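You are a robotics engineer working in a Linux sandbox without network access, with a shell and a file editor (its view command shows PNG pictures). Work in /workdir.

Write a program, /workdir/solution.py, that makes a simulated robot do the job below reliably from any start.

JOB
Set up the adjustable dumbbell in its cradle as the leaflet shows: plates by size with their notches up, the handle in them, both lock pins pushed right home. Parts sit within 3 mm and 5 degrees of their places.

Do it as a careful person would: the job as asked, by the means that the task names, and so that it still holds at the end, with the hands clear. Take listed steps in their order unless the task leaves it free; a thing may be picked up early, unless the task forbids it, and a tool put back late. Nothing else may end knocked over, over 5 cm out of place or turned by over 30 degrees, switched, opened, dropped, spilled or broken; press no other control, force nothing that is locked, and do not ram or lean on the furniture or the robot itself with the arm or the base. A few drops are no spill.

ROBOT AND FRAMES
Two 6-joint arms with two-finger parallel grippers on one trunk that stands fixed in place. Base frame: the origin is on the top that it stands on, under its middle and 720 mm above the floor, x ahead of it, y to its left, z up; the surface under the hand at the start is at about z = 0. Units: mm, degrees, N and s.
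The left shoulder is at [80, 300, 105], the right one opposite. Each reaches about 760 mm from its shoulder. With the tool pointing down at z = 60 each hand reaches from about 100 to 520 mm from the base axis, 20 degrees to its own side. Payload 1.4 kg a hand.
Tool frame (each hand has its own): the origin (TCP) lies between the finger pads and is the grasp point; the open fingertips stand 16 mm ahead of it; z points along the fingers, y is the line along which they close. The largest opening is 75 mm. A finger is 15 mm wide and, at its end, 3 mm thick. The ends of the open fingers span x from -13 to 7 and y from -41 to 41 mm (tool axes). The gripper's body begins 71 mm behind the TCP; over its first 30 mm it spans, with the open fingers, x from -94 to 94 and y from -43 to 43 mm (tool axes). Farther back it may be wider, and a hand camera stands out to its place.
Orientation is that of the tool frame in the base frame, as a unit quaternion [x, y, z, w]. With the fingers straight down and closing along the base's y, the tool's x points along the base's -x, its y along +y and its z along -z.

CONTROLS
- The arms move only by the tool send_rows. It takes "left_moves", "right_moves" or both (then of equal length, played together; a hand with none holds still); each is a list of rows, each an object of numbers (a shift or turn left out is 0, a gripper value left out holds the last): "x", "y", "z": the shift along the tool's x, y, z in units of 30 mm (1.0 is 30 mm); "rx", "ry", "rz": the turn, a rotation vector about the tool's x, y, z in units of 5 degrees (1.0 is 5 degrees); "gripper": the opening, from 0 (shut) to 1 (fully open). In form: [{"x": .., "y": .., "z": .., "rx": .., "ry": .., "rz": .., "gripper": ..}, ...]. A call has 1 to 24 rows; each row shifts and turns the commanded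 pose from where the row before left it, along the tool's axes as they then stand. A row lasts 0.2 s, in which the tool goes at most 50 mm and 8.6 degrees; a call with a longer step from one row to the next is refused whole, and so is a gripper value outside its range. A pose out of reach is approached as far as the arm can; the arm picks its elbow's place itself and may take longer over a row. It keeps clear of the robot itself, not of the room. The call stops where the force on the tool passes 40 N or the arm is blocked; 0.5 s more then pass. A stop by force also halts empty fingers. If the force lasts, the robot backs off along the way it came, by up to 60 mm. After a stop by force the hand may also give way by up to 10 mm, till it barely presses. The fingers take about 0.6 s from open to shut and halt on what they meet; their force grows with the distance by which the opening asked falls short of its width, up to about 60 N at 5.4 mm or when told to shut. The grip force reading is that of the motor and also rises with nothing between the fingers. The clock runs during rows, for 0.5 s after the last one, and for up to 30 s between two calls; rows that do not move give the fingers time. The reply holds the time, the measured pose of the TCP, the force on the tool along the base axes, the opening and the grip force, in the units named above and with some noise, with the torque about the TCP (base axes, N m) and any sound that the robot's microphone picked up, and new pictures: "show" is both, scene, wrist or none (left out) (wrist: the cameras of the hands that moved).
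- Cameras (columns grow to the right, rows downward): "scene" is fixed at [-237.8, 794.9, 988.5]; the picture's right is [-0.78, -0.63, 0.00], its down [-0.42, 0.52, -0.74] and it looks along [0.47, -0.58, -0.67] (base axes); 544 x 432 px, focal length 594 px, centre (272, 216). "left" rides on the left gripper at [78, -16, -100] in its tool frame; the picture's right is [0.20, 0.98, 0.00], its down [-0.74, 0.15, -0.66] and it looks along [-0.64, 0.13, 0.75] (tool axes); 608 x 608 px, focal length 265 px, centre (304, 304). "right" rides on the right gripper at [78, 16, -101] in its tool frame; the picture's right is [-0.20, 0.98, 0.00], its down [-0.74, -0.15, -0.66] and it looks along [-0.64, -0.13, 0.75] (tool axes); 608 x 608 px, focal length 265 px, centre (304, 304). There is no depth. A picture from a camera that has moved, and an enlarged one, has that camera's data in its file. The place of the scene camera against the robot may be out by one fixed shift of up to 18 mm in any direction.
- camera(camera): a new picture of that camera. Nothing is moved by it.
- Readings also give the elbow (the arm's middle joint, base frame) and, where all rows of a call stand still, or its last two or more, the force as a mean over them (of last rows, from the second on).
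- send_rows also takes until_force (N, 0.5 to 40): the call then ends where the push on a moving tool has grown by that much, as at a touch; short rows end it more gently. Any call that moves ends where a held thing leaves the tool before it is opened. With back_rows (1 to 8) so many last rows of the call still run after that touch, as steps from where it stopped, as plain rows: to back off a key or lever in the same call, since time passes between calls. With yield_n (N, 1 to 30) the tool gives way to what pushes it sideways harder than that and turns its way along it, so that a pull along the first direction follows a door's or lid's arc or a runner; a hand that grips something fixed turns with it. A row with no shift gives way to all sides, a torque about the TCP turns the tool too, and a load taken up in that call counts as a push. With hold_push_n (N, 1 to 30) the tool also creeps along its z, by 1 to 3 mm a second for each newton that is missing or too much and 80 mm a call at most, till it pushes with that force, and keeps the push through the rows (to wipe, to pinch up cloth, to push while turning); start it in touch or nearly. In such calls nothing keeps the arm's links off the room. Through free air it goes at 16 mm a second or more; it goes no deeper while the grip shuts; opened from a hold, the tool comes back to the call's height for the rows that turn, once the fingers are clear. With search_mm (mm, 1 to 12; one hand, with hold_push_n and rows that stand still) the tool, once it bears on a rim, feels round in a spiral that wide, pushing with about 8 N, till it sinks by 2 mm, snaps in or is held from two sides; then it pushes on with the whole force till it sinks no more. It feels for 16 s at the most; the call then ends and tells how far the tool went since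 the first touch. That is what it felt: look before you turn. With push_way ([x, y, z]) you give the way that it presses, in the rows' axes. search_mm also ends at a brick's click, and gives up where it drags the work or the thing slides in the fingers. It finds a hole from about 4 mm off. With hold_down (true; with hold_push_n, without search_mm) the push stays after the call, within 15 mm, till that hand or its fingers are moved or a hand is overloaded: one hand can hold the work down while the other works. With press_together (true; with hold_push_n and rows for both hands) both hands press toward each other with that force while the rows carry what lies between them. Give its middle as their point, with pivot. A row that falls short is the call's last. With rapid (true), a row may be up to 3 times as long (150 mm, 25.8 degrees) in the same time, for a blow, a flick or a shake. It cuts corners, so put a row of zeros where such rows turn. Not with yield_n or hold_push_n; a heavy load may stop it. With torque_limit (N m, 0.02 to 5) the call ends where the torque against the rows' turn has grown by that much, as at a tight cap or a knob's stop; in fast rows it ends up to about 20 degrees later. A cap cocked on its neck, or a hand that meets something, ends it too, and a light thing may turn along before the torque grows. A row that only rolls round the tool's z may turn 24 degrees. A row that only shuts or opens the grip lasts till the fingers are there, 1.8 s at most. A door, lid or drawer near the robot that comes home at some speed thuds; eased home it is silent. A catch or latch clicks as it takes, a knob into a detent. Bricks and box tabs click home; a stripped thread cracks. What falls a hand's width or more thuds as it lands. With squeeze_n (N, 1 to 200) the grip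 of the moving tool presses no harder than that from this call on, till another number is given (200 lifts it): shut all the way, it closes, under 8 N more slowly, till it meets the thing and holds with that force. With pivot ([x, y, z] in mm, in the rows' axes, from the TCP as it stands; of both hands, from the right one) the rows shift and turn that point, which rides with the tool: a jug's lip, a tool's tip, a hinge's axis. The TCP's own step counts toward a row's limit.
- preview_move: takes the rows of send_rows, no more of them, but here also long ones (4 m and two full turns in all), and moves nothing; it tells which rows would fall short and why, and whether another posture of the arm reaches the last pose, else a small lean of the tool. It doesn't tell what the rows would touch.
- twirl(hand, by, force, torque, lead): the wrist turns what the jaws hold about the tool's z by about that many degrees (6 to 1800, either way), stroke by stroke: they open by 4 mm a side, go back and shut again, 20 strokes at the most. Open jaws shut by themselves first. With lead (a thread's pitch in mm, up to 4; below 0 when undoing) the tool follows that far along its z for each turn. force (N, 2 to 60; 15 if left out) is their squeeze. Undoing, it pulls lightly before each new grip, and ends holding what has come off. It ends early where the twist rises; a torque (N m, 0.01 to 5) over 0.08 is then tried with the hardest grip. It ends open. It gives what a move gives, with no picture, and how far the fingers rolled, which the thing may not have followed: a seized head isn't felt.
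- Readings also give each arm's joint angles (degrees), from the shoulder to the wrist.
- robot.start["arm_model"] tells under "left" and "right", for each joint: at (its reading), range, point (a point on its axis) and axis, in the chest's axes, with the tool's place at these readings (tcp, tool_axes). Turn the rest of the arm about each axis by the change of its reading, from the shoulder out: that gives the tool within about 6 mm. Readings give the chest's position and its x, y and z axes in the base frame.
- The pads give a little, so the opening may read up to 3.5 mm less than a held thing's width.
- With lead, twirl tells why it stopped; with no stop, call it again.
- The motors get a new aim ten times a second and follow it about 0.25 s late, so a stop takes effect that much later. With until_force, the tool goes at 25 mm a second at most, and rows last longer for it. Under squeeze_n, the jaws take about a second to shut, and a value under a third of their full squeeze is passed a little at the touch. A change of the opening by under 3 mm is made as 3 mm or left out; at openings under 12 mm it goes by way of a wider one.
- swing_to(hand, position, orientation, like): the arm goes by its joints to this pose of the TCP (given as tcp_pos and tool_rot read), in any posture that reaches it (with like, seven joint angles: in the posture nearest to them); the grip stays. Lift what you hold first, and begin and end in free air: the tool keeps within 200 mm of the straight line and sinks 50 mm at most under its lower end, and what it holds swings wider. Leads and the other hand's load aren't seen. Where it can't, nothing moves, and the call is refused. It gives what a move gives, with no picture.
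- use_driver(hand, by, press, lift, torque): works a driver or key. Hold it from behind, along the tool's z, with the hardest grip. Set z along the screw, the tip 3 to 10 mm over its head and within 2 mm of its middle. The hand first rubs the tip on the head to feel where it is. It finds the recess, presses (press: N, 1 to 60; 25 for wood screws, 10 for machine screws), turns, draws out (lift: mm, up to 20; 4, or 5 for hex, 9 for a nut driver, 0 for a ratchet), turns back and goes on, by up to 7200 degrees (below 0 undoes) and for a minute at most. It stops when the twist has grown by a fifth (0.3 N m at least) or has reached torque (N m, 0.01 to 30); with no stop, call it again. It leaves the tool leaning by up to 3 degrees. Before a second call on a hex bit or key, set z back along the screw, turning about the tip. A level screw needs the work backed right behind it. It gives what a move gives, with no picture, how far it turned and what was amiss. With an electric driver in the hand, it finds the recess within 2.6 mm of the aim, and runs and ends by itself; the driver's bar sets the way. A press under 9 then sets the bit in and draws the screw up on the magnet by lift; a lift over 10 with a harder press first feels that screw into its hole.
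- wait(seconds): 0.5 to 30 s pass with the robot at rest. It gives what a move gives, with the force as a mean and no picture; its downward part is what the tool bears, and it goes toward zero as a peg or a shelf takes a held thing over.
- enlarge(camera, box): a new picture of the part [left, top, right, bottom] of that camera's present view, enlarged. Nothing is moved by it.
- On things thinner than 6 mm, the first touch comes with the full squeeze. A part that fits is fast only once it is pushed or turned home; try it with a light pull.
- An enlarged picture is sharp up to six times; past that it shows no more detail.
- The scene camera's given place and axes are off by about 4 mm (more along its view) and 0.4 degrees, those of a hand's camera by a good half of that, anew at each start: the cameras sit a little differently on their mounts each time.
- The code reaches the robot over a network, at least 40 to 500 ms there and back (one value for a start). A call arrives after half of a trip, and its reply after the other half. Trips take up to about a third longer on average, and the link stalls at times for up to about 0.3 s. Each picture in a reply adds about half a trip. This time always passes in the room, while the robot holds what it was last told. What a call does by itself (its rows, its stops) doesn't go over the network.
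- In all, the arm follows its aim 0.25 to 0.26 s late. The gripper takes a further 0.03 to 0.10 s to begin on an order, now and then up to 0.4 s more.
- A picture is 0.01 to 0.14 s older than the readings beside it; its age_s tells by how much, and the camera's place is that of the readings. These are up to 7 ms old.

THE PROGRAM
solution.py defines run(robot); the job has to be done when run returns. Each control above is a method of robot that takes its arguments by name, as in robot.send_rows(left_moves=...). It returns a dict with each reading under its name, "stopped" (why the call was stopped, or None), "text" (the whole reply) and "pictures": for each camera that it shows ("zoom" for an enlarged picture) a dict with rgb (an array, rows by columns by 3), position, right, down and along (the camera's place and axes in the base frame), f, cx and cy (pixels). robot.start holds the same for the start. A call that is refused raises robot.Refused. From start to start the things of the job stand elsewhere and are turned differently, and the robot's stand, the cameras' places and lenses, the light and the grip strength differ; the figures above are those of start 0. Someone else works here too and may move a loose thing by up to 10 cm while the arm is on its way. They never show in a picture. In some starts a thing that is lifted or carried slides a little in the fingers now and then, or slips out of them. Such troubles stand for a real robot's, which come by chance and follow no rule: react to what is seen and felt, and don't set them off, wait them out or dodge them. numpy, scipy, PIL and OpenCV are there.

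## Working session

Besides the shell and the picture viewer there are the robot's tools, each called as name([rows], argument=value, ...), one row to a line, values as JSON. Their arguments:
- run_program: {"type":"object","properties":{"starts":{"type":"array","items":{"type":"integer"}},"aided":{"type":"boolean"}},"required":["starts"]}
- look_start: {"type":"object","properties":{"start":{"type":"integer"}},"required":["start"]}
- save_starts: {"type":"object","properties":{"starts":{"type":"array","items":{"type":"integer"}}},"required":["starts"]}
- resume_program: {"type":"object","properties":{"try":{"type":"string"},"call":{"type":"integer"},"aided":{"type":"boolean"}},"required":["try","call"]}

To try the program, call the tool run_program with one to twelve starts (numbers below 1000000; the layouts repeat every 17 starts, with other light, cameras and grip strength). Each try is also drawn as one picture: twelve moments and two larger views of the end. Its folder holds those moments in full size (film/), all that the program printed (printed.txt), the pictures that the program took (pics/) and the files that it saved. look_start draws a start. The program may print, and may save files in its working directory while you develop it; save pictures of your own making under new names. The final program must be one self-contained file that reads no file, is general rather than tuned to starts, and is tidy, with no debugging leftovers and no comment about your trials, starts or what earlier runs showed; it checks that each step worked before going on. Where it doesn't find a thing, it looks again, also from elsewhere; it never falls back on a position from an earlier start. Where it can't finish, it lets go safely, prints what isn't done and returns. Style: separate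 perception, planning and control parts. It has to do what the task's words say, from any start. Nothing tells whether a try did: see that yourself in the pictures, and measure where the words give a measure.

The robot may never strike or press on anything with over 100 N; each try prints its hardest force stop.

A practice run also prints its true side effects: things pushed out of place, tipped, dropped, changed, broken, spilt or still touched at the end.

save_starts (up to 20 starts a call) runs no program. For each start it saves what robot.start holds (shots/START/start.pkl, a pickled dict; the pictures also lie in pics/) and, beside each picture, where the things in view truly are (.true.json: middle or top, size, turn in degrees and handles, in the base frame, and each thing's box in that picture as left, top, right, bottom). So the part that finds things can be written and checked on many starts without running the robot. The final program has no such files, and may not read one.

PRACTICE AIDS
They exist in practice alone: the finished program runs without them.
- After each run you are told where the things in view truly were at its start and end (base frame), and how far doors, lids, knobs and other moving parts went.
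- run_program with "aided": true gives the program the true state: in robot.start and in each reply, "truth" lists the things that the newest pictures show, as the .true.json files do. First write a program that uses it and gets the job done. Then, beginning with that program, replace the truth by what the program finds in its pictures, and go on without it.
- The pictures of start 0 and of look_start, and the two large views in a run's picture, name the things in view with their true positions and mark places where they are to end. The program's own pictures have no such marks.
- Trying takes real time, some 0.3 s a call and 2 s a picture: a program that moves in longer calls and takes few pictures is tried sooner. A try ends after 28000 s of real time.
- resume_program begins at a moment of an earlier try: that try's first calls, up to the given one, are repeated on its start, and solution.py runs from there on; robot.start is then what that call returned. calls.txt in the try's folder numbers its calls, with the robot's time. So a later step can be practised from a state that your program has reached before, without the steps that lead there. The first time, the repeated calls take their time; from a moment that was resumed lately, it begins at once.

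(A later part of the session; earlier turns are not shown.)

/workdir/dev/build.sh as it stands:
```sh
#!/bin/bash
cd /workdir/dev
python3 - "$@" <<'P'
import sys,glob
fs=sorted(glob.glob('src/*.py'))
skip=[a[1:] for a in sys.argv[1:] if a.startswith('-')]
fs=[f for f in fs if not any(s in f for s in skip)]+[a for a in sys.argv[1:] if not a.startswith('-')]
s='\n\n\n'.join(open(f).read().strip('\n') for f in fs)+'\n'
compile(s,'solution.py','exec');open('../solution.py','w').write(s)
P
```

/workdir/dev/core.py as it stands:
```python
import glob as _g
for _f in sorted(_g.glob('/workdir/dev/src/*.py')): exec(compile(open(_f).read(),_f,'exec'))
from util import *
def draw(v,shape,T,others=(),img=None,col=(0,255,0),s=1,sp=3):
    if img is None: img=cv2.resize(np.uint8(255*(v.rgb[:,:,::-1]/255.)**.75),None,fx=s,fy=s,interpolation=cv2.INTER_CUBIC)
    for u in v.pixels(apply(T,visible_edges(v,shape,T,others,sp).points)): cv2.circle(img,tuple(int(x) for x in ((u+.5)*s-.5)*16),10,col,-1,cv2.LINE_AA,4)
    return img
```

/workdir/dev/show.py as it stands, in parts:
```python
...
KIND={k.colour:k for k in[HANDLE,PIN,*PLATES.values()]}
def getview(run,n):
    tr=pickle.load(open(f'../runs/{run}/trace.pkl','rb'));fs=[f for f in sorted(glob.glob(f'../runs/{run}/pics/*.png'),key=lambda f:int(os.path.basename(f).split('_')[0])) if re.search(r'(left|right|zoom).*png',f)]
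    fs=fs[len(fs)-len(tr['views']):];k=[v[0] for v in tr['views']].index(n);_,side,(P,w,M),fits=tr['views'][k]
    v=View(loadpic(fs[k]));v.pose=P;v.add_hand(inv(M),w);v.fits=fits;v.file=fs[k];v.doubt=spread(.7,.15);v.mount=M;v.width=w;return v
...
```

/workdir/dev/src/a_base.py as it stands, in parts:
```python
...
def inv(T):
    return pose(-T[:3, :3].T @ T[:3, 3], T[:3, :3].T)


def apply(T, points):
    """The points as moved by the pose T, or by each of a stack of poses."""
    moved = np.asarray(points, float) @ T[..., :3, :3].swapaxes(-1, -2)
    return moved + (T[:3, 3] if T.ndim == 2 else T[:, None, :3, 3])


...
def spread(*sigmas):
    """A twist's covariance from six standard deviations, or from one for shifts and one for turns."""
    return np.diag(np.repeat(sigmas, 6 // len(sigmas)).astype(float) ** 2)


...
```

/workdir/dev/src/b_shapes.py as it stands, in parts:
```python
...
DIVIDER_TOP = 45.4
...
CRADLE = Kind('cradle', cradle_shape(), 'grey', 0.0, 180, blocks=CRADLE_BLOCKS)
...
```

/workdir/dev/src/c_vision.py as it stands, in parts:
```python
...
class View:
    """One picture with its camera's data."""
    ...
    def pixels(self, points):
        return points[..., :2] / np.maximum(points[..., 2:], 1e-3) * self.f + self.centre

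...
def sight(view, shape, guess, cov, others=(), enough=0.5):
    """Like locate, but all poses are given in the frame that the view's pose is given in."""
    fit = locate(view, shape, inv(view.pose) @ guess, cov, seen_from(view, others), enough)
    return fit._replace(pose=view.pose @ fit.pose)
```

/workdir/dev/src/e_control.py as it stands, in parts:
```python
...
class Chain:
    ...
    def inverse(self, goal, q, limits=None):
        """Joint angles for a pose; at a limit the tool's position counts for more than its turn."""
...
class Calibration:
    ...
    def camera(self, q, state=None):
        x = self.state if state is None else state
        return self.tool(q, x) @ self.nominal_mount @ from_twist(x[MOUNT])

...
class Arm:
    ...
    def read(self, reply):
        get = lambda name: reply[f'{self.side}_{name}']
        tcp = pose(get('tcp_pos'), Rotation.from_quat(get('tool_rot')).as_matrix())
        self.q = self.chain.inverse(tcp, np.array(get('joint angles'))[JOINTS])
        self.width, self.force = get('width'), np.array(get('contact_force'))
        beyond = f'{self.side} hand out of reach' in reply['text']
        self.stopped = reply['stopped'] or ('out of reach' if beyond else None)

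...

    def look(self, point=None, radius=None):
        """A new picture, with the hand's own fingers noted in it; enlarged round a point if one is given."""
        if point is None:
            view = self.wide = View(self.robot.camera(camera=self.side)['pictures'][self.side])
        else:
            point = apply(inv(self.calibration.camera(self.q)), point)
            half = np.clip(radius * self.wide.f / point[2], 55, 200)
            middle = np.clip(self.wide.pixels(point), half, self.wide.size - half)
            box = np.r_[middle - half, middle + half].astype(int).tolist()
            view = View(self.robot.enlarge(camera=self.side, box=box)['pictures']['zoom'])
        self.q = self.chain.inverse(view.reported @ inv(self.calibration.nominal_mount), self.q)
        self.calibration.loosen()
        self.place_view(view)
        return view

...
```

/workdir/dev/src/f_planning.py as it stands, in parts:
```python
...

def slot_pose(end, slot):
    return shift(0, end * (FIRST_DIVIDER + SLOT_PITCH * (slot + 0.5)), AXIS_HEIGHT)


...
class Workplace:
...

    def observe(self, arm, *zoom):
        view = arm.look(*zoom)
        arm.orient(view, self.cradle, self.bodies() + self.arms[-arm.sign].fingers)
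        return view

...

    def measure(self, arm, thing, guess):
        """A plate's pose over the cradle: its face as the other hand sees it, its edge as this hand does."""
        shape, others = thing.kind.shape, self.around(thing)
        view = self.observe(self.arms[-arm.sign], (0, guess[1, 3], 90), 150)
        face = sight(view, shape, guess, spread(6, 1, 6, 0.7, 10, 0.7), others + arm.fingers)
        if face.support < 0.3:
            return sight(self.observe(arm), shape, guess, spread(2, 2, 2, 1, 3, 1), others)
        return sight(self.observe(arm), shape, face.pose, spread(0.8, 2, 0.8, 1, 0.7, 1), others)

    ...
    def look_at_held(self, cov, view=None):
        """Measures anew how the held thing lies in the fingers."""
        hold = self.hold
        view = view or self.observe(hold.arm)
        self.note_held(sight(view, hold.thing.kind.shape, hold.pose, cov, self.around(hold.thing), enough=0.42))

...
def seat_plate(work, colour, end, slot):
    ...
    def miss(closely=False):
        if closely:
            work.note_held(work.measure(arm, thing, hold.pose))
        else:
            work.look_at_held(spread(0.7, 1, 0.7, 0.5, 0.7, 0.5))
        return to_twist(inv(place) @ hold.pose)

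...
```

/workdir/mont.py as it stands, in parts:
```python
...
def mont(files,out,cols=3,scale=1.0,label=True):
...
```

```bash
cd /workdir/runs; sed -n '/seat_plate/,$p' 017_start28/log.txt | cut -c1-165 | sed -n 1,75p | grep -v "^  orient.* 0.[5-9][0-9] [0-9]* $"; grep -E "^==|END|TROUBLE" 017_start3/log.txt | cut -c1-110
```

```text
== ('seat_plate', ('red', 1, 5)) call 20 t None real 28
  go 21 r [ -29. -181.  236.] err [-0.3 -0.7 -1.  -0.3 -0.  -0. ] F [ 0.1  0.8 -0.6] w 75.0 
  go 23 l [ 84. 275. 180.] err [ 1.5  1.5 -0.6  0.1 -0.1  0.3] F [-2.   0.7 -1.4] w 75.0 
  orient 24 l 0.28 60 NO
  sight 24 red 0.54 164 [106.6 179.8  43.7  -0.6  -0.1  -0.7] true-est [-1.6  0.2  1.3] y-90.0 t0
  sight 24 red 0.45 165 [103.9 294.1  45.1   0.3   0.1   0.3] true-est [ 1.1 -0.1 -0.1] y-90.0 t0
 found red plate [[107.0, 180.0, 44.0, -1.0, -0.0, -1.0], [104.0, 294.0, 45.0, 0.0, 0.0, 0.0]]
  sight 24 blue 0.40 102 [104.1 256.8  50.4   0.3  -0.    0.7] true-est [ 0.9 -0.8  0.6] y-90.0 t0
  sight 24 blue 0.43 182 [106.4 369.7  49.3  -0.   -0.1   0.6] true-est [-1.4  0.3  1.7] y-90.0 t0
 found blue plate [[104.0, 257.0, 50.0, 0.0, -0.0, 1.0], [106.0, 370.0, 49.0, -0.0, -0.0, 1.0]]
  sight 24 black 0.60 190 [107.3 217.4  53.3  -0.8   0.7  -0.2] true-est [-2.3  0.6  3.7] y-90.0 t0
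  sight 24 black 0.60 194 [107.1 333.   53.3  -0.4   0.4   0.6] true-est [-2.1 -1.   3.7] y-90.0 t0
 found black plate [[107.0, 217.0, 53.0, -1.0, 1.0, -0.0], [107.0, 333.0, 53.0, -0.0, 0.0, 1.0]]
  go 25 l [ 82. 180. 144.] err [-1.4 -1.  -2.3  0.1  0.5 -0. ] F [ 1.9 -0.4  1.3] w 27.1 
  sight 26 red 0.52 89 [106.1 178.6  43.2  -0.9   0.   -0.4] true-est [-1.1  1.4  1.8] y-90.0 t0
  go 27 l [ 82. 179. 106.] err [ 1.5 -0.4 -2.  -0.3 -0.  -0. ] F [ 2.1 -1.   1. ] w 27.1 
  sight 28 red 0.46 80 [106.6 181.3  42.9  -0.9   0.2   2.5] true-est [-1.6 -1.3  2.1] y-90.0 t0
  go 29 l [ 82. 180.  86.] err [ 0.7 -0.5  0.8 -0.1  0.  -0. ] F [-0.3  1.1  0. ] w 27.1 
  grip 30 0 9.7 
  go 31 l [ 74. 178. 203.] err [-0.4  0.4  0.6 -0.2  0.1  0.1] F [-0.3  1.1 -3.5] w 9.6 
  go 32 l [-33. 147. 203.] err [ 0.4 -1.  -3.2  0.1  0.1  0. ] F [ 1.7 -1.8 -1.2] w 9.6 
  go 33 l [-24. 147. 150.] err [-1.3  0.5  0.9 -0.1 -0.4 -0.2] F [ 0.6 -0.9 -1.5] w 9.6 
  sight 34 red 0.51 146 [ -3.3 149.3 108.6   0.1   1.3  -0.1] true-est [-1.7 -3.3  1.4] y-91.0 t0
  sight 35 red 0.44 60 [ -3.3 147.9 108.5   0.4   1.2   0.6] true-est [-1.7 -1.9  1.5] y-91.0 t0
  go 36 l [-24. 152. 136.] err [ 1.   1.  -1.5  0.5  0.1  0.6] F [ 1.4 -2.3 -2. ] w 9.6 
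  sight 37 red 0.44 60 [  1.1 153.9  91.1   0.7  -0.    0.7] true-est [-1.1 -1.9  0.9] y-91.0 t1
  go 38 l [-24. 152. 134.] err [ 0.8 -0.5 -0.   0.1  0.2 -0.1] F [ 0.2 -1.7 -2.5] w 9.6 
  sight 39 red 0.43 58 [  1.3 153.4  90.8   0.3   0.1   0.1] true-est [-1.3 -1.4  1.2] y-91.0 t1
  go 40 l [-24. 153. 106.] err [-1.8 -0.8 18.4 -1.5 -1.2 -0.3] F [-1.1  0.7  5.3] w 9.6 
  sight 41 red 0.46 144 [ -0.2 151.   85.2  -1.4  -2.1  -0.1] true-est [-0.8  0.  -0.2] y-91.0 t3
  sight 42 red 0.37 62 [ -0.1 151.4  85.2  -1.5  -2.1  -0.1] true-est [-0.9 -0.4 -0.2] y-91.0 t3
  go 43 l [-23. 156. 105.] err [-0.  -0.6 19.8 -1.6 -1.7 -0.3] F [-4.   1.3  8. ] w 9.6 
  sight 44 red 0.55 146 [  0.7 153.4  84.2  -1.3  -2.3  -0.2] true-est [-0.7 -2.4  0.8] y-92.0 t3
  sight 45 red 0.53 61 [  1.  152.5  84.3  -1.3  -2.2   0.7] true-est [-1.  -1.5  0.7] y-92.0 t3
  go 46 l [-23. 151. 106.] err [-0.2  2.8 19.9 -1.5 -1.9 -0.1] F [-3.3  3.   5.9] w 9.6 
  sight 47 red 0.50 145 [  1.2 152.7  84.7  -1.4  -1.5   0. ] true-est [-1.2 -1.7  0.3] y-92.0 t3
  sight 48 red 0.55 60 [  1.2 152.7  84.6  -1.4  -1.6   0.4] true-est [-1.2 -1.7  0.4] y-92.0 t3
  go 49 l [-23. 156. 106.] err [ 0.1 -0.9 20.  -1.9 -1.8 -0.5] F [-3.2  0.8  8. ] w 9.6 
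  sight 50 red 0.51 146 [  1.6 153.5  84.4  -1.8  -1.7  -0.4] true-est [-0.6 -1.5  0.6] y-93.0 t3
  sight 51 red 0.55 60 [  1.6 153.2  84.4  -1.8  -1.7  -0.3] true-est [-0.6 -1.2  0.6] y-93.0 t3
  go 52 l [-23. 150. 106.] err [ 3.5 -0.7 20.5 -1.8 -2.3 -0.2] F [-2.5  1.5  4.6] w 9.6 
  sight 53 red 0.47 144 [  6.2 147.9  85.3  -1.7  -2.3  -0.1] true-est [-0.2  0.1 -0.3] y-93.0 t4
  sight 54 red 0.56 60 [  6.2 149.3  85.2  -1.7  -2.3  -0.1] true-est [-0.2 -1.3 -0.2] y-93.0 t4
TROUBLE 54 the red plate does not go into its slot
== ('seat_plate', ('red', 1, 5)) call 54 t None real 81
  go 55 l [-25. 150. 202.] err [ 0.2  0.9  0.8 -0.3  0.2 -0.2] F [ 0.4  0.3 -2.7] w 9.6 
  go 56 l [-31. 149. 202.] err [-0.6  1.  -1.5  0.2  0.   0. ] F [ 0.7 -0.3 -3. ] w 9.6 
  go 57 l [-23. 149. 149.] err [ 1.3 -0.9  1.4 -0.3 -0.3 -0.1] F [-1.1  1.3 -4.2] w 9.6 
  sight 58 red 0.57 149 [  1.1 147.6 106.3  -0.3  -0.   -0.2] true-est [-1.1 -2.6  0.7] y-93.0 t1
  sight 59 red 0.55 58 [  1.1 146.7 106.3  -0.4  -0.1  -0.2] true-est [-1.1 -1.7  0.7] y-93.0 t1
  go 60 l [-23. 153. 135.] err [ 1.5 -1.4 -0.5  0.2 -0.3  0.1] F [ 0.9 -1.8 -3.3] w 9.6 
  sight 61 red 0.52 60 [  1.7 151.3  92.2   0.2  -0.3   0.1] true-est [-0.7 -1.3  0.8] y-93.0 t1
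  go 62 l [-23. 153. 133.] err [-0.1  0.1 -1.2 -0.1  0.1  0.2] F [ 1.3 -0.6 -1.7] w 9.6 
  sight 63 red 0.60 60 [  0.3 153.4  89.9  -0.1   0.    0.1] true-est [-1.3 -1.4  1.1] y-93.0 t1
== ('take_bearings', (1,)) call 0 t 0.0 real 0
== ('take_bearings', (-1,)) call 9 t None real 12
== ('seat_plate', ('red', 1, 5)) call 20 t None real 27
== ('seat_plate', ('red', 1, 4)) call 47 t None real 63
== ('seat_plate', ('red', -1, 5)) call 70 t None real 93
== ('seat_plate', ('red', -1, 4)) call 95 t None real 129
== ('seat_plate', ('blue', 1, 3)) call 116 t None real 157
== ('seat_plate', ('blue', 1, 2)) call 143 t None real 196
== ('seat_plate', ('blue', -1, 3)) call 164 t None real 229
== ('seat_plate', ('blue', -1, 2)) call 193 t None real 272
== ('seat_plate', ('black', 1, 1)) call 214 t None real 304
== ('seat_plate', ('black', 1, 0)) call 239 t None real 349
== ('seat_plate', ('black', -1, 1)) call 263 t None real 399
== ('seat_plate', ('black', -1, 0)) call 289 t None real 460
TROUBLE 321 the black plate does not go into its slot
== ('seat_plate', ('black', -1, 0)) call 321 t None real 554
== ('seat_handle', ()) call 339 t None real 596
== ('insert_pin', (1,)) call 399 t None real 743
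TROUBLE 436 the lock pin does not sit right
== ('insert_pin', (1,)) call 436 t None real 817
TROUBLE 439 the lock pin is not where it was
== ('insert_pin', (1,)) call 439 t None real 823
TROUBLE 454 the lock pin is not where it was
== ('insert_pin', (1,)) call 454 t None real 851
TROUBLE 468 the lock pin is not where it was
== ('insert_pin', (1,)) call 468 t None real 877
TROUBLE 470 the left arm was stopped: out of reach
END calls 473 t None real 888
```

```bash
cd /workdir/dev; export OMP_NUM_THREADS=1 OPENBLAS_NUM_THREADS=1; ls ../runs/017_start28/pics | grep png | sed -n 14,20p;  cat > /tmp/t.py <<'P'
import sys;sys.path.insert(0,'/workdir/dev')
from show import *
ims=[]
for n,s,crop in((34,1,(0,0,608,608)),(35,2.5,(180,70,400,313)),(59,2.5,(180,70,400,313))):
    v=getview('017_start28',n);im=draw(v,CRADLE.shape,inv(v.pose),s=s,col=(0,255,255),sp=5);c,T,_=v.fits[-1];draw(v,KIND[c].shape,inv(v.pose)@T,img=im,s=s)
    ims.append(im[int(crop[1]*s):int(crop[3]*s),int(crop[0]*s):int(crop[2]*s)])
mont(ims,'/tmp/a.png',3)
P
python3 -W ignore /tmp/t.py; grep "^cal" ../runs/017_start*/log.txt
```

```text
030_left.png
032_left.png
035_left.png
042_zoom.png
043_left.png
046_left.png
048_left.png
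../runs/017_start28/log.txt:cal [ -0.7   0.5   0.8   2.9  -1.4  -0.6  -0.1   0.8  -1.4   0.   -0.4   0.2 -27.9  13.7  -0.8  -0.1   0.1  -0.8]
../runs/017_start28/log.txt:cal [-0.5 -0.1 -0.6 -4.9  0.  -1.2  1.3  0.9 -2.8  0.1 -0.  -0.1 31.8 21.6  0.1  0.   0.2 -0.1]
../runs/017_start3/log.txt:cal [ -0.8   0.1   0.1   3.6  -0.7  -2.3   3.6  -0.5   3.7   0.2  -0.1   0.1 -27.3  21.2   4.   -0.1   0.4  -2.5]
../runs/017_start3/log.txt:cal [ -0.2   0.    1.2   0.5  -1.2   0.8   0.9  -2.3  -1.8   0.2  -0.1   0.1 -13.7  -0.1  -3.4  -0.1   0.3  -1.5]
```

View /tmp/a.png

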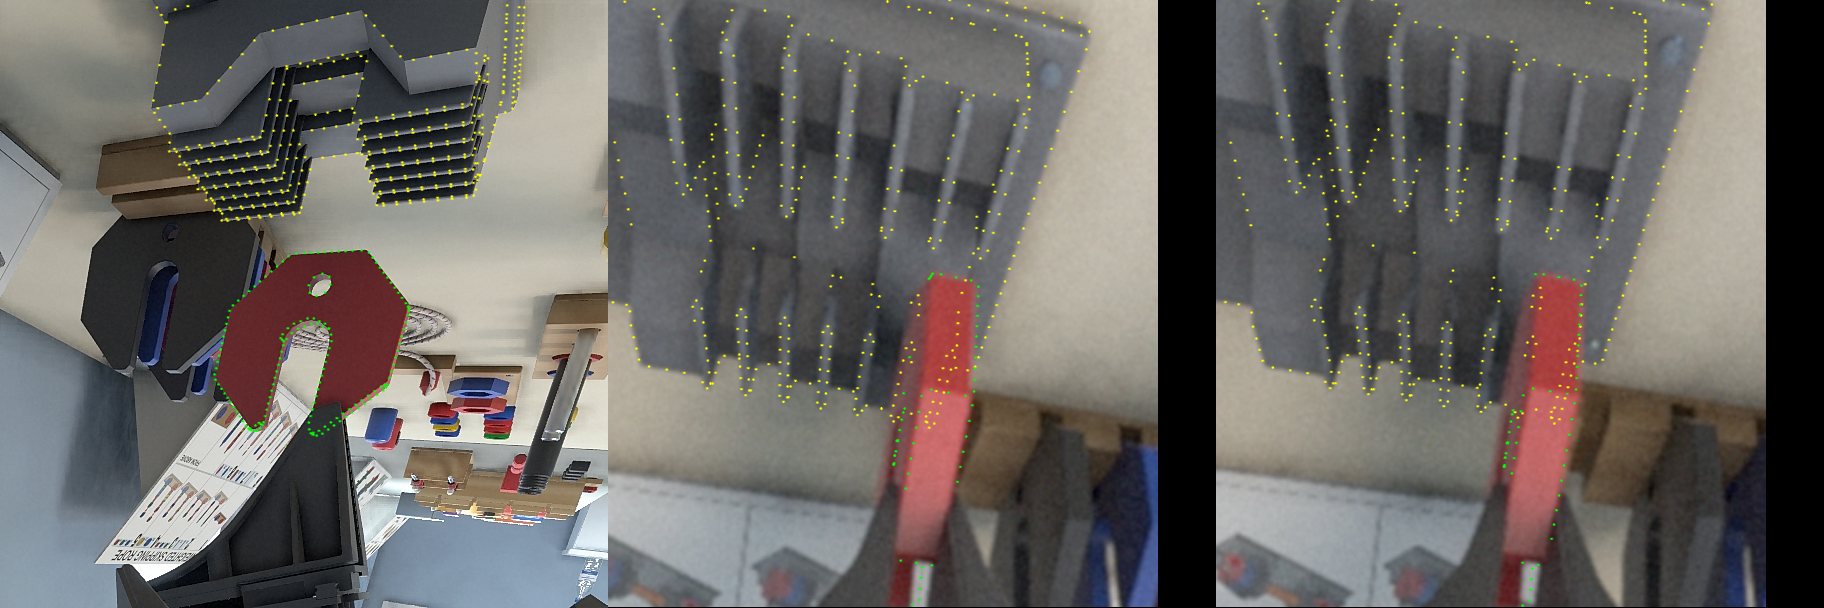

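```bash
cd /workdir/runs; sed -n '/call 289 /,/call 321 /p' 017_start3/log.txt | grep -v orient | cut -c1-135 | sed -n 8,24p; echo; sed -n '/call 399 /,/call 439 /p' 017_start3/log.txt | cut -c1-135 | grep -v "orient.* r "
```

```text
  go 296 r [  69. -371.  226.] err [-2.  -1.3 -0.5 -0.2  0.6 -0.2] F [ 0.5  0.  -4.6] w 9.7 
  go 297 r [-36. -82. 226.] err [-2.7  2.2 -1.6  0.1  0.5  0.1] F [-1.4 -1.5 -6.6] w 9.7 
  go 298 r [-26. -82. 174.] err [ 2.5  0.8  0.7 -0.  -0.  -0.1] F [-0.7 -0.2 -4.8] w 9.7 
  sight 299 black 0.61 178 [ -1.4 -78.9 120.8   0.1  -0.9  -0.2] true-est [-0.6  1.9  0.2] y-90.0 t1
  sight 300 black 0.41 70 [ -1.3 -78.5 120.8  -0.4  -0.8  -0.6] true-est [-0.7  1.5  0.2] y-90.0 t1
  go 301 r [-22. -86. 158.] err [-0.4 -1.  -1.9  0.2  0.4 -0.1] F [ 1.3  1.3 -4.8] w 9.7 
  sight 302 black 0.42 64 [  0.  -85.1 102.3  -0.    0.4  -0.2] true-est [-1.   1.1  0.7] y-89.0 t1
  go 303 r [-22. -86. 156.] err [-0.1 -0.8 -1.7 -0.2 -0.1 -0.2] F [ 1.3  0.5 -4.6] w 9.7 
  sight 304 black 0.46 56 [  1.1 -86.1 101.5  -0.4  -0.   -0.4] true-est [-0.1  1.1  0.5] y-89.0 t1
  go 305 r [-22. -86. 154.] err [-0.9  0.3  0.1 -0.   0.1  0.3] F [ 0.6 -0.4 -6.5] w 9.7 
  sight 306 black 0.46 68 [ -0.4 -83.5 101.1  -0.1   0.1   0.1] true-est [-0.6  1.5 -0.1] y-89.0 t1
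  go 307 r [-23. -86. 129.] err [-0.5 -1.5 20.2  1.3 -1.8 -0.2] F [-0.8 -0.7  6.9] w 9.7 
  sight 308 black 0.53 171 [  0.4 -83.6  97.7   1.7  -1.4   0. ] true-est [-0.4  1.6  0.3] y-89.0 t3
  sight 309 black 0.50 70 [  0.5 -83.2  97.8   1.6  -1.3  -0.2] true-est [-0.5  1.2  0.2] y-89.0 t3
  go 310 r [-23. -87. 128.] err [ 0.   0.4 20.8  1.6 -1.5  0.2] F [-1.1  0.4  9.7] w 9.7 
  sight 311 black 0.56 165 [  0.9 -83.4  97.6   1.9  -1.1   0.3] true-est [-0.9  1.4  0.4] y-89.0 t3
  sight 312 black 0.47 71 [  1.  -83.1  97.7   1.7  -1.    0.1] true-est [-1.   1.1  0.3] y-89.0 t3

== ('insert_pin', (1,)) call 399 t None real 743
  go 400 r [ -29. -181.  236.] err [ 1.6 -3.6  0.8 -0.7 -0.8 -0.7] F [1.5 0.2 0.4] w 74.9 
  go 402 l [-103.  270.  166.] err [ 0.4  1.2 -0.8  0.3  0.5 -0.2] F [ 0.4 -0.3  0.8] w 75.1 
  orient 403 l 0.51 932 
  sight 403 yellow 0.46 149 [-117.5  326.1   12.2   -0.1   -0.    -0.5] true-est [-2.2 -1.1 -0.2] y-1.0 t90
 found lock pin [[-117.0, 326.0, 12.0, -0.0, -0.0, -0.0]]
  go 404 l [-117.  345.  111.] err [-1.4 -0.2 -0.   0.1  0.5 -0.3] F [ 0.1 -0.1  0.6] w 50.0 
  orient 405 l 0.53 144 
  sight 405 yellow 0.47 137 [-124.   325.6   12.1   -0.1    0.    -1. ] true-est [ 4.7 -0.6 -0.1] y-1.0 t90
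  go 406 l [-124.  345.   66.] err [-1.7 -1.3  0.6 -0.1  0.2  0. ] F [ 0.5 -0.4  0.5] w 50.0 
  orient 407 l 0.00 0 NO
  sight 407 yellow 0.48 134 [-123.9  326.5   12.7   -0.1   -0.    -0.5] true-est [ 4.3 -1.5 -0.7] y-1.0 t90
  go 408 l [-124.  346.   37.] err [-0.5 -0.5 -0.9  0.  -0.1  0.1] F [0.1 0.1 0.7] w 50.0 
  orient 409 l 0.00 0 NO
  sight 409 yellow 0.47 137 [-123.9  324.8   12.1    0.    -0.    -0.3] true-est [ 4.1  0.2 -0.1] y-1.0 t90
  go 410 l [-124.  344.   21.] err [ 0.1 -1.6 -0.8  0.2 -0.1  0.1] F [-0.6  0.5  0.3] w 50.0 
  grip 411 0 22.7 
  go 412 l [-124.  342.   68.] err [ 2.4  1.4  0.   0.7 -0.6  0.1] F [ 0.   0.1 -1.9] w 22.7 
  go 413 l [-55. 331.  64.] err [ 0.5  0.1 -0.7  0.2  0.2 -0.2] F [-1.6  0.1 -0.1] w 22.7 
  orient 414 l 0.57 79 NO
  sight 414 yellow 0.78 131 [-55.2 313.4  56.3  -0.4   0.3  -0.1] true-est [ 4.3  0.6 -0.6] y-19.0 t90
  go 415 l [ -1. 288.  43.] err [ 0.8  1.8  0.1  0.3 -0.1 -0.1] F [-0.2 -0.7 -0.9] w 22.7 
  orient 416 l 0.52 220 
  go 417 l [ -1. 279.  43.] err [-3.  -0.6 -1.3  0.2  0.5 -0.2] F [-0.2  0.  -0.3] w 22.7 
  orient 418 l 0.48 259 
  go 419 l [ -1. 277.  43.] err [-0.  -0.  -0.3  0.   0.3  0.1] F [-1.  -0.6 -0.8] w 22.7 
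  orient 420 l 0.49 272 
  go 421 l [ -1. 258.  43.] err [-1.3  0.4  0.9 -0.2 -0.1  0. ] F [ 2.   1.4 -0.4] w 22.7 
  orient 422 l 0.51 339 
  go 423 l [ -1. 230.  43.] err [ 0.1 -0.3  0.2 -0.1 -0.4  0.1] F [ 2.1  1.4 -0.3] w 22.7 
  orient 424 l 0.54 449 
  go 425 l [ -1. 200.  43.] err [ 0.7  2.1  0.5 -0.3 -0.2  0.8] F [ 1.4  0.7 -1. ] w 22.7 
  orient 426 l 0.44 632 
  go 427 l [ -1. 174.  43.] err [ 1.9  1.4  0.8 -0.2 -0.4  0.4] F [ 0.6  2.2 -1.8] w 22.7 
  orient 428 l 0.35 623 
  go 429 l [ -1. 174.  43.] err [ 1.1  0.9  1.  -0.3 -0.4  0. ] F [-2.   7.8 -1.1] w 22.7 
  orient 430 l 0.36 624 
  go 431 l [ -1. 174.  43.] err [ 1.6  1.1  1.5 -0.2 -0.2  0.2] F [-2.  12.9  0.8] w 22.7 
  orient 432 l 0.36 612 
  grip 434 40 39.8 
  go 435 l [  1. 203.  69.] err [ 0.7 -0.9  2.6 -0.5 -0.2 -0.1] F [ 0.1  0.3 -1.3] w 39.8 
  orient 436 l 0.36 805 
  sight 436 yellow 0.55 34 [ -0.2 159.9  36.   -0.   -0.    0. ] true-est [ 0.2 -1.9 -1. ] y0.0 t90
TROUBLE 436 the lock pin does not sit right
== ('insert_pin', (1,)) call 436 t None real 817
  go 437 l [ -1. 197. 160.] err [-1.8  0.7  0.7  0.1 -0.3 -0.1] F [ 0.9  0.  -0.8] w 39.8 
  go 438 l [ -0. 179. 135.] err [-0.9 -1.7  0.1 -0.5  0.4  0.3] F [0.2 0.7 0.8] w 49.7 
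  orient 439 l 0.49 1017 
  sight 439 yellow 0.32 57 [ 10.6 176.7  11.8   0.    0.1 118. ] true-est [-43.3 -73.1  23.2] y0.0 t90
 found lock pin []
TROUBLE 439 the lock pin is not where it was
== ('insert_pin', (1,)) call 439 t None real 823
```

```bash
cd /workdir/dev; python3 - <<'P'
s=open('src/e_control.py').read()
a=s.index("    def look(self");b=s.index("        self.q = self.chain.inverse(view.reported @ inv")
s=s[:a]+'''    def look(self, points=None):
        """A new picture, with the hand's own fingers noted in it; enlarged round the points if any are given."""
        if points is None:
            view = self.wide = View(self.robot.camera(camera=self.side)['pictures'][self.side])
        else:
            size = self.wide.size
            px = np.clip(self.wide.pixels(apply(inv(self.calibration.camera(self.q)), points)), 0, size)
            half = int(np.clip(np.ptp(px, axis=0).max() / 2 + 10, 55, size.min() / 2))
            middle = np.clip((px.min(0) + px.max(0)) / 2, half, size - half).astype(int)
            box = np.r_[middle - half, middle + half].tolist()
            view = View(self.robot.enlarge(camera=self.side, box=box)['pictures']['zoom'])
'''+s[b:]
open('src/e_control.py','w').write(s)
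s=open('src/f_planning.py').read()
s=s.replace("def observe(self, arm, *zoom):\n        view = arm.look(*zoom)","def observe(self, arm, points=None):\n        view = arm.look(points)")
s=s.replace("self.observe(self.arms[-arm.sign], (0, guess[1, 3], 90), 150)","self.observe(self.arms[-arm.sign], box_corners((0, guess[1, 3], 90), (110, 40, 100)))")
s=s.replace("sight(self.observe(arm), shape, guess, spread(2, 2, 2, 1, 3, 1), others)","sight(view, shape, guess, spread(2, 2, 2, 1, 3, 1), others)").replace("sight(self.observe(arm), shape, face.pose, spread(0.8, 2, 0.8, 1, 0.7, 1), others)","sight(view, shape, face.pose, spread(0.8, 2, 0.8, 1.5, 0.7, 1.5), others)")
s=s.replace("        if face.support < 0.3:\n","        view = self.observe_slot(arm, guess)\n        if face.support < 0.3:\n")
s=s.replace("    def measure(",'''    def observe_slot(self, arm, plate):
        return self.observe(arm, np.r_[box_corners((0, plate[1, 3], DIVIDER_TOP), (58, 30, 0)),
                                       box_corners(plate[:3, 3], (40, 8, 40))])

    def measure(''')
s=s.replace("work.look_at_held(spread(0.7, 1, 0.7, 0.5, 0.7, 0.5))","work.look_at_held(spread(0.7, 1, 0.7, 1, 0.7, 1), work.observe_slot(arm, hold.pose))")
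s=s.replace("def slot_pose(",'''def box_corners(middle, halves):
    return middle + (np.indices((2, 2, 2)).reshape(3, -1).T * 2 - 1) * halves


def slot_pose(''')
open('src/f_planning.py','w').write(s)
P
cat > x_order.py <<'P'
_js=job_steps
def job_steps():
    s=_js();return s[:2]+[s[k] for k in (2,10,11,4,8,12)]
ATTEMPTS=2
P
echo "RESUME=None; STOP_AT=None" > cfg.py; ./build.sh dbg.py cfg.py x_order.py trace.py
```

```text
(no output)
```

run_program(starts=[28,5], aided=true)

```text
start 28: the program ran to its end; ended at 257 s after 166 calls; force stops 0; side effects: none; picture: runs/018_start28/film.png
truly, at the start (base frame, mm): large weight plate middle [455.0, 212.0, 57.0], turned -90.0 degrees; large weight plate middle [455.0, 98.0, 57.0], turned -90.0 degrees; medium weight plate middle [455.0, 250.0, 51.0], turned -90.0 degrees; medium weight plate middle [455.0, 136.0, 51.0], turned -90.0 degrees; small weight plate middle [455.0, 60.0, 45.0], turned -90.0 degrees; small weight plate middle [455.0, 174.0, 45.0], turned -90.0 degrees; lock pin middle [230.0, 168.0, 12.0], turned -1.0 degrees; large weight plate middle [455.0, -490.0, 57.0], turned -90.0 degrees; large weight plate middle [455.0, -376.0, 57.0], turned -90.0 degrees; medium weight plate middle [455.0, -338.0, 51.0], turned -90.0 degrees; medium weight plate middle [455.0, -452.0, 51.0], turned -90.0 degrees; small weight plate middle [455.0, -300.0, 45.0], turned -90.0 degrees; small weight plate middle [455.0, -414.0, 45.0], turned -90.0 degrees; lock pin middle [230.0, -408.0, 12.0], turned -179.0 degrees; dumbbell handle middle [140.0, -50.0, 40.0], turned 96.0 degrees; white rope cord middle [417.0, 465.0, 3.0]
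truly, at the end (base frame, mm): large weight plate middle [351.0, -36.0, 62.0], turned -90.0 degrees; large weight plate middle [351.0, -22.0, 62.0], turned -90.0 degrees; medium weight plate middle [455.0, 250.0, 51.0], turned -90.0 degrees; medium weight plate middle [455.0, 136.0, 51.0], turned -90.0 degrees; small weight plate middle [350.0, 33.0, 62.0], turned -90.0 degrees; small weight plate middle [455.0, 174.0, 45.0], turned -90.0 degrees; lock pin middle [230.0, 168.0, 12.0], turned -1.0 degrees; large weight plate middle [455.0, -490.0, 57.0], turned -90.0 degrees; large weight plate middle [350.0, -217.0, 62.0], turned -90.0 degrees; medium weight plate middle [349.0, -245.0, 62.0], turned -90.0 degrees; medium weight plate middle [455.0, -452.0, 51.0], turned -90.0 degrees; small weight plate middle [349.0, -273.0, 62.0], turned -90.0 degrees; small weight plate middle [455.0, -414.0, 45.0], turned -90.0 degrees; lock pin middle [230.0, -408.0, 12.0], turned -179.0 degrees; dumbbell handle middle [140.0, -50.0, 40.0], turned 96.0 degrees; dumbbell leaflet middle [626.0, -136.0, 133.0], turned -88.0 degrees
The dumbbell is set up.

start 5: the program ran to its end; ended at 318 s after 181 calls; force stops 0; side effects: none; picture: runs/018_start5/film.png
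truly, at the start (base frame, mm): large weight plate middle [455.0, 312.0, 57.0], turned -90.0 degrees; large weight plate middle [455.0, 198.0, 57.0], turned -90.0 degrees; medium weight plate middle [455.0, 350.0, 51.0], turned -90.0 degrees; medium weight plate middle [455.0, 236.0, 51.0], turned -90.0 degrees; small weight plate middle [455.0, 160.0, 45.0], turned -90.0 degrees; small weight plate middle [455.0, 274.0, 45.0], turned -90.0 degrees; lock pin middle [230.0, 268.0, 12.0], turned -1.0 degrees; large weight plate middle [455.0, -390.0, 57.0], turned -90.0 degrees; large weight plate middle [455.0, -276.0, 57.0], turned -90.0 degrees; medium weight plate middle [455.0, -238.0, 51.0], turned -90.0 degrees; medium weight plate middle [455.0, -352.0, 51.0], turned -90.0 degrees; small weight plate middle [455.0, -200.0, 45.0], turned -90.0 degrees; small weight plate middle [455.0, -314.0, 45.0], turned -90.0 degrees; lock pin middle [230.0, -308.0, 12.0], turned -179.0 degrees; dumbbell handle middle [175.0, -45.0, 40.0], turned -105.0 degrees; white rope cord middle [417.0, 565.0, 3.0]
truly, at the end (base frame, mm): large weight plate middle [349.0, 64.0, 62.0], turned -90.0 degrees; large weight plate middle [350.0, 78.0, 62.0], turned -90.0 degrees; medium weight plate middle [455.0, 350.0, 51.0], turned -90.0 degrees; medium weight plate middle [455.0, 236.0, 51.0], turned -90.0 degrees; small weight plate middle [350.0, 133.0, 62.0], turned -90.0 degrees; small weight plate middle [455.0, 274.0, 45.0], turned -90.0 degrees; lock pin middle [230.0, 268.0, 12.0], turned -1.0 degrees; large weight plate middle [455.0, -390.0, 57.0], turned -90.0 degrees; large weight plate middle [455.0, -276.0, 57.0], turned -90.0 degrees; medium weight plate middle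 [353.0, -159.0, 85.0], turned -90.0 degrees; medium weight plate middle [455.0, -352.0, 51.0], turned -90.0 degrees; small weight plate middle [350.0, -174.0, 62.0], turned -90.0 degrees; small weight plate middle [455.0, -314.0, 45.0], turned -90.0 degrees; lock pin middle [230.0, -308.0, 12.0], turned -179.0 degrees; dumbbell handle middle [175.0, -45.0, 40.0], turned -105.0 degrees; dumbbell leaflet middle [629.0, -60.0, 133.0], turned -89.0 degrees
Trouble: the blue plate does not go into its slot.
Trouble: the blue plate does not go into its slot.
Not done: seat a blue plate in slot 4 of the right end; seat a black plate in slot 2 of the right end
```

```bash
cd /workdir/runs; sed -n "/'blue', -1/,\$p" 018_start5/log.txt | cut -c1-125 | sed -n 1,32p; for s in 28 5; do echo $s; grep -E "sight.* y-" 018_start$s/log.txt | awk '{print}' | python3 -c "
import sys,re
for l in sys.stdin:
    n=re.findall(r'-?\d+\.?\d*',l)
    v=list(map(float,n))
    if abs(v[3])<10 and v[5]>84 and v[2]<100: print(int(v[0]),'%.2f'%v[1],'y%.0f dy %.1f dyaw %.1f'%(v[4],v[10],v[12]+90-v[8]),end=' | ')
"; echo; done
```

```text
== ('seat_plate', ('blue', -1, 3)) call 123 t None real 215
  go 124 r [  83. -218.  143.] err [-0.2 -0.5  3.7 -0.2 -0.5 -0.1] F [0.3 0.6 0.2] w 26.7 
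  orient 125 r 0.50 211 
  sight 125 blue 0.48 99 [ 106.6 -220.    48.8   -0.4    0.4   -2.2] true-est [-1.6  2.   2.2] y-90.0 t0
  go 126 r [  82. -219.  118.] err [-0.3  0.6 -2.4 -0.3  0.3  0.1] F [ 0.5 -0.2  1.2] w 26.7 
  orient 127 r 0.44 218 
  sight 127 blue 0.41 81 [ 106.7 -219.8   48.8   -0.6    0.3   -2.7] true-est [-1.7  1.8  2.2] y-90.0 t0
  go 128 r [  82. -219.   98.] err [-0.1 -0.1 -1.3  0.5  0.2 -0.1] F [-0.4 -0.1  0.8] w 26.7 
  grip 129 0 9.7 
  go 130 r [  72. -219.  213.] err [-0.5 -0.8 -4.6 -0.3  1.1 -0.3] F [ 0.4  0.4 -5. ] w 9.7 
  go 131 r [ -34. -123.  213.] err [-1.  -1.2 -0.8 -0.1  0.1 -0.2] F [ 0.2  0.5 -4.2] w 9.7 
  go 132 r [ -25. -123.  161.] err [-1.5 -0.2  0.8 -0.1  0.4 -0.1] F [-1.5  0.2 -4.2] w 9.7 
  orient 133 l 0.53 845 
  sight 133 blue 0.58 162 [  -3.7 -121.6  115.1   -0.1    1.    -0.2] true-est [-1.3  1.6  0.9] y-89.0 t0
  orient 134 r 0.52 616 
  sight 134 blue 0.39 64 [  -3.7 -121.3  115.    -1.3    1.    -0.1] true-est [-1.3  1.3  1. ] y-89.0 t0
  go 135 r [ -25. -127.  145.] err [ 0.5  0.8  1.5  0.2  0.  -0.1] F [ 0.9  0.8 -2.9] w 9.7 
  orient 136 r 0.50 633 
  sight 136 blue 0.43 64 [   0.4 -124.5  100.8   -0.2   -0.     0. ] true-est [-1.4  1.5  1.2] y-89.0 t2
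  go 137 r [ -25. -127.  143.] err [ 1.2  0.9  0.2 -0.1 -0.1 -0.1] F [ 1.3  1.1 -2.5] w 9.7 
  orient 138 r 0.50 640 
  sight 138 blue 0.40 63 [   1.1 -124.3   97.5   -0.3   -0.2    0. ] true-est [-1.1  2.3  0.5] y-89.0 t2
  go 139 r [ -25. -127.  141.] err [ 0.1 -0.2 -0.8  0.2 -0.2  0.3] F [ 0.2 -0.3 -3.3] w 9.7 
  orient 140 r 0.52 604 
  sight 140 blue 0.43 63 [  -0.2 -125.2   94.5    0.1   -0.2    0.3] true-est [-0.8  2.2  0.5] y-89.0 t3
  go 141 r [ -25. -127.  116.] err [-2.6 -0.2 20.4  0.8 -1.6  0.3] F [-1.7 -1.6 11.1] w 9.7 
  orient 142 l 0.51 771 
  sight 142 blue 0.52 163 [  -1.5 -124.8   91.7    0.8   -1.     0.2] true-est [-0.5  0.8  0.3] y-89.0 t3
  orient 143 r 0.54 584 
  sight 143 blue 0.39 63 [  -1.5 -125.8   91.6    0.5   -1.     0.3] true-est [-0.5  1.8  0.4] y-89.0 t3
  go 144 r [ -25. -125.  115.] err [-2.  -2.6 21.3  0.3 -1.8  0.2] F [-1.7 -2.1 11.5] w 9.7 
  orient 145 l 0.51 779 
28
35 0.43 y146 dy -0.2 dyaw -0.1 | 37 0.43 y153 dy 0.1 dyaw 0.1 | 56 0.43 y94 dy 0.4 dyaw 0.4 | 58 0.43 y97 dy 1.1 dyaw 0.1 | 60 0.39 y99 dy 0.4 dyaw 0.6 | 62 0.41 y98 dy 0.3 dyaw 0.2 | 81 0.45 y79 dy 0.6 dyaw 0.4 | 83 0.50 y83 dy 0.3 dyaw 0.0 | 85 0.41 y86 dy -0.1 dyaw 1.2 | 87 0.41 y85 dy 0.6 dyaw 0.8 | 89 0.43 y83 dy 0.9 dyaw 0.9 | 112 0.41 y-148 dy 0.7 dyaw -0.7 | 114 0.39 y-153 dy -0.1 dyaw -0.9 | 133 0.44 y-122 dy 0.9 dyaw 0.0 | 135 0.41 y-125 dy 0.2 dyaw 0.3 | 154 0.48 y-95 dy 0.4 dyaw 0.4 | 156 0.52 y-98 dy 0.7 dyaw 1.1 | 
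5
35 0.41 y146 dy 0.1 dyaw 0.8 | 37 0.42 y152 dy 0.2 dyaw 0.3 | 39 0.38 y153 dy 0.4 dyaw 1.0 | 58 0.44 y93 dy 0.1 dyaw -0.2 | 60 0.39 y97 dy 0.6 dyaw -0.1 | 79 0.46 y80 dy -0.6 dyaw -0.7 | 81 0.39 y84 dy -1.2 dyaw -1.4 | 104 0.44 y-150 dy 1.6 dyaw 1.7 | 106 0.43 y-151 dy 2.2 dyaw 2.1 | 108 0.43 y-154 dy 1.6 dyaw 3.0 | 110 0.45 y-154 dy 2.1 dyaw 2.6 | 112 0.44 y-152 dy 2.0 dyaw 2.9 | 134 0.39 y-121 dy 1.3 dyaw 1.1 | 136 0.43 y-124 dy 1.5 dyaw 1.0 | 138 0.40 y-124 dy 2.3 dyaw 1.0 | 140 0.43 y-125 dy 2.2 dyaw 0.7 | 143 0.39 y-126 dy 1.8 dyaw 0.7 | 146 0.37 y-126 dy 1.7 dyaw 0.7 | 149 0.38 y-126 dy 1.2 dyaw 0.8 | 152 0.39 y-125 dy 1.3 dyaw 0.3 | 155 0.38 y-126 dy 1.9 dyaw 0.4 | 160 0.44 y-122 dy 2.2 dyaw 0.5 | 162 0.43 y-124 dy 1.1 dyaw 0.8 | 164 0.43 y-125 dy 1.7 dyaw 0.3 | 167 0.38 y-126 dy 1.8 dyaw 1.0 | 170 0.43 y-126 dy 1.5 dyaw 0.7 | 173 0.37 y-126 dy 2.1 dyaw 0.0 | 176 0.44 y-125 dy 1.1 dyaw 1.1 | 179 0.38 y-125 dy 1.4 dyaw -0.1 | 
```

```bash
cd /workdir/dev; export OMP_NUM_THREADS=1 OPENBLAS_NUM_THREADS=1; cat > /tmp/t.py <<'P'
import sys;sys.path.insert(0,'/workdir/dev')
from show import *
ims=[]
for n in(108,138):
    v=getview('018_start5',n);s=1.5;im=draw(v,CRADLE.shape,inv(v.pose),s=s,col=(0,255,255),sp=7);c,T,_=v.fits[-1];draw(v,KIND[c].shape,inv(v.pose)@T,img=im,s=s,sp=2)
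    for sh,F in v.fingers: 
        for a,b in zip(v.pixels(apply(F,sh.starts)),v.pixels(apply(F,sh.ends))): cv2.line(im,tuple(int(x*s) for x in a),tuple(int(x*s) for x in b),(255,0,255),1)
    ims.append(im[150:,150:800]);print(v.f)
mont(ims,'/tmp/a.png',3)
P
python3 -W ignore /tmp/t.py; grep "^cal" ../runs/018_start5/log.txt
```

```text
623.8
619.0
cal [  0.4   0.1   0.4   1.9   0.8  -0.9  -1.5   1.3  -1.3   0.1  -0.1   0.1 -14.5  12.1   1.1  -0.1   0.3  -1.5]
cal [ 1.3 -1.1  1.2 -3.7 -0.8 -2.7 -0.2 -1.9  2.1 -0.  -0.  -0.   6.  18.6 -1.7  0.   0.1  3.6]
```

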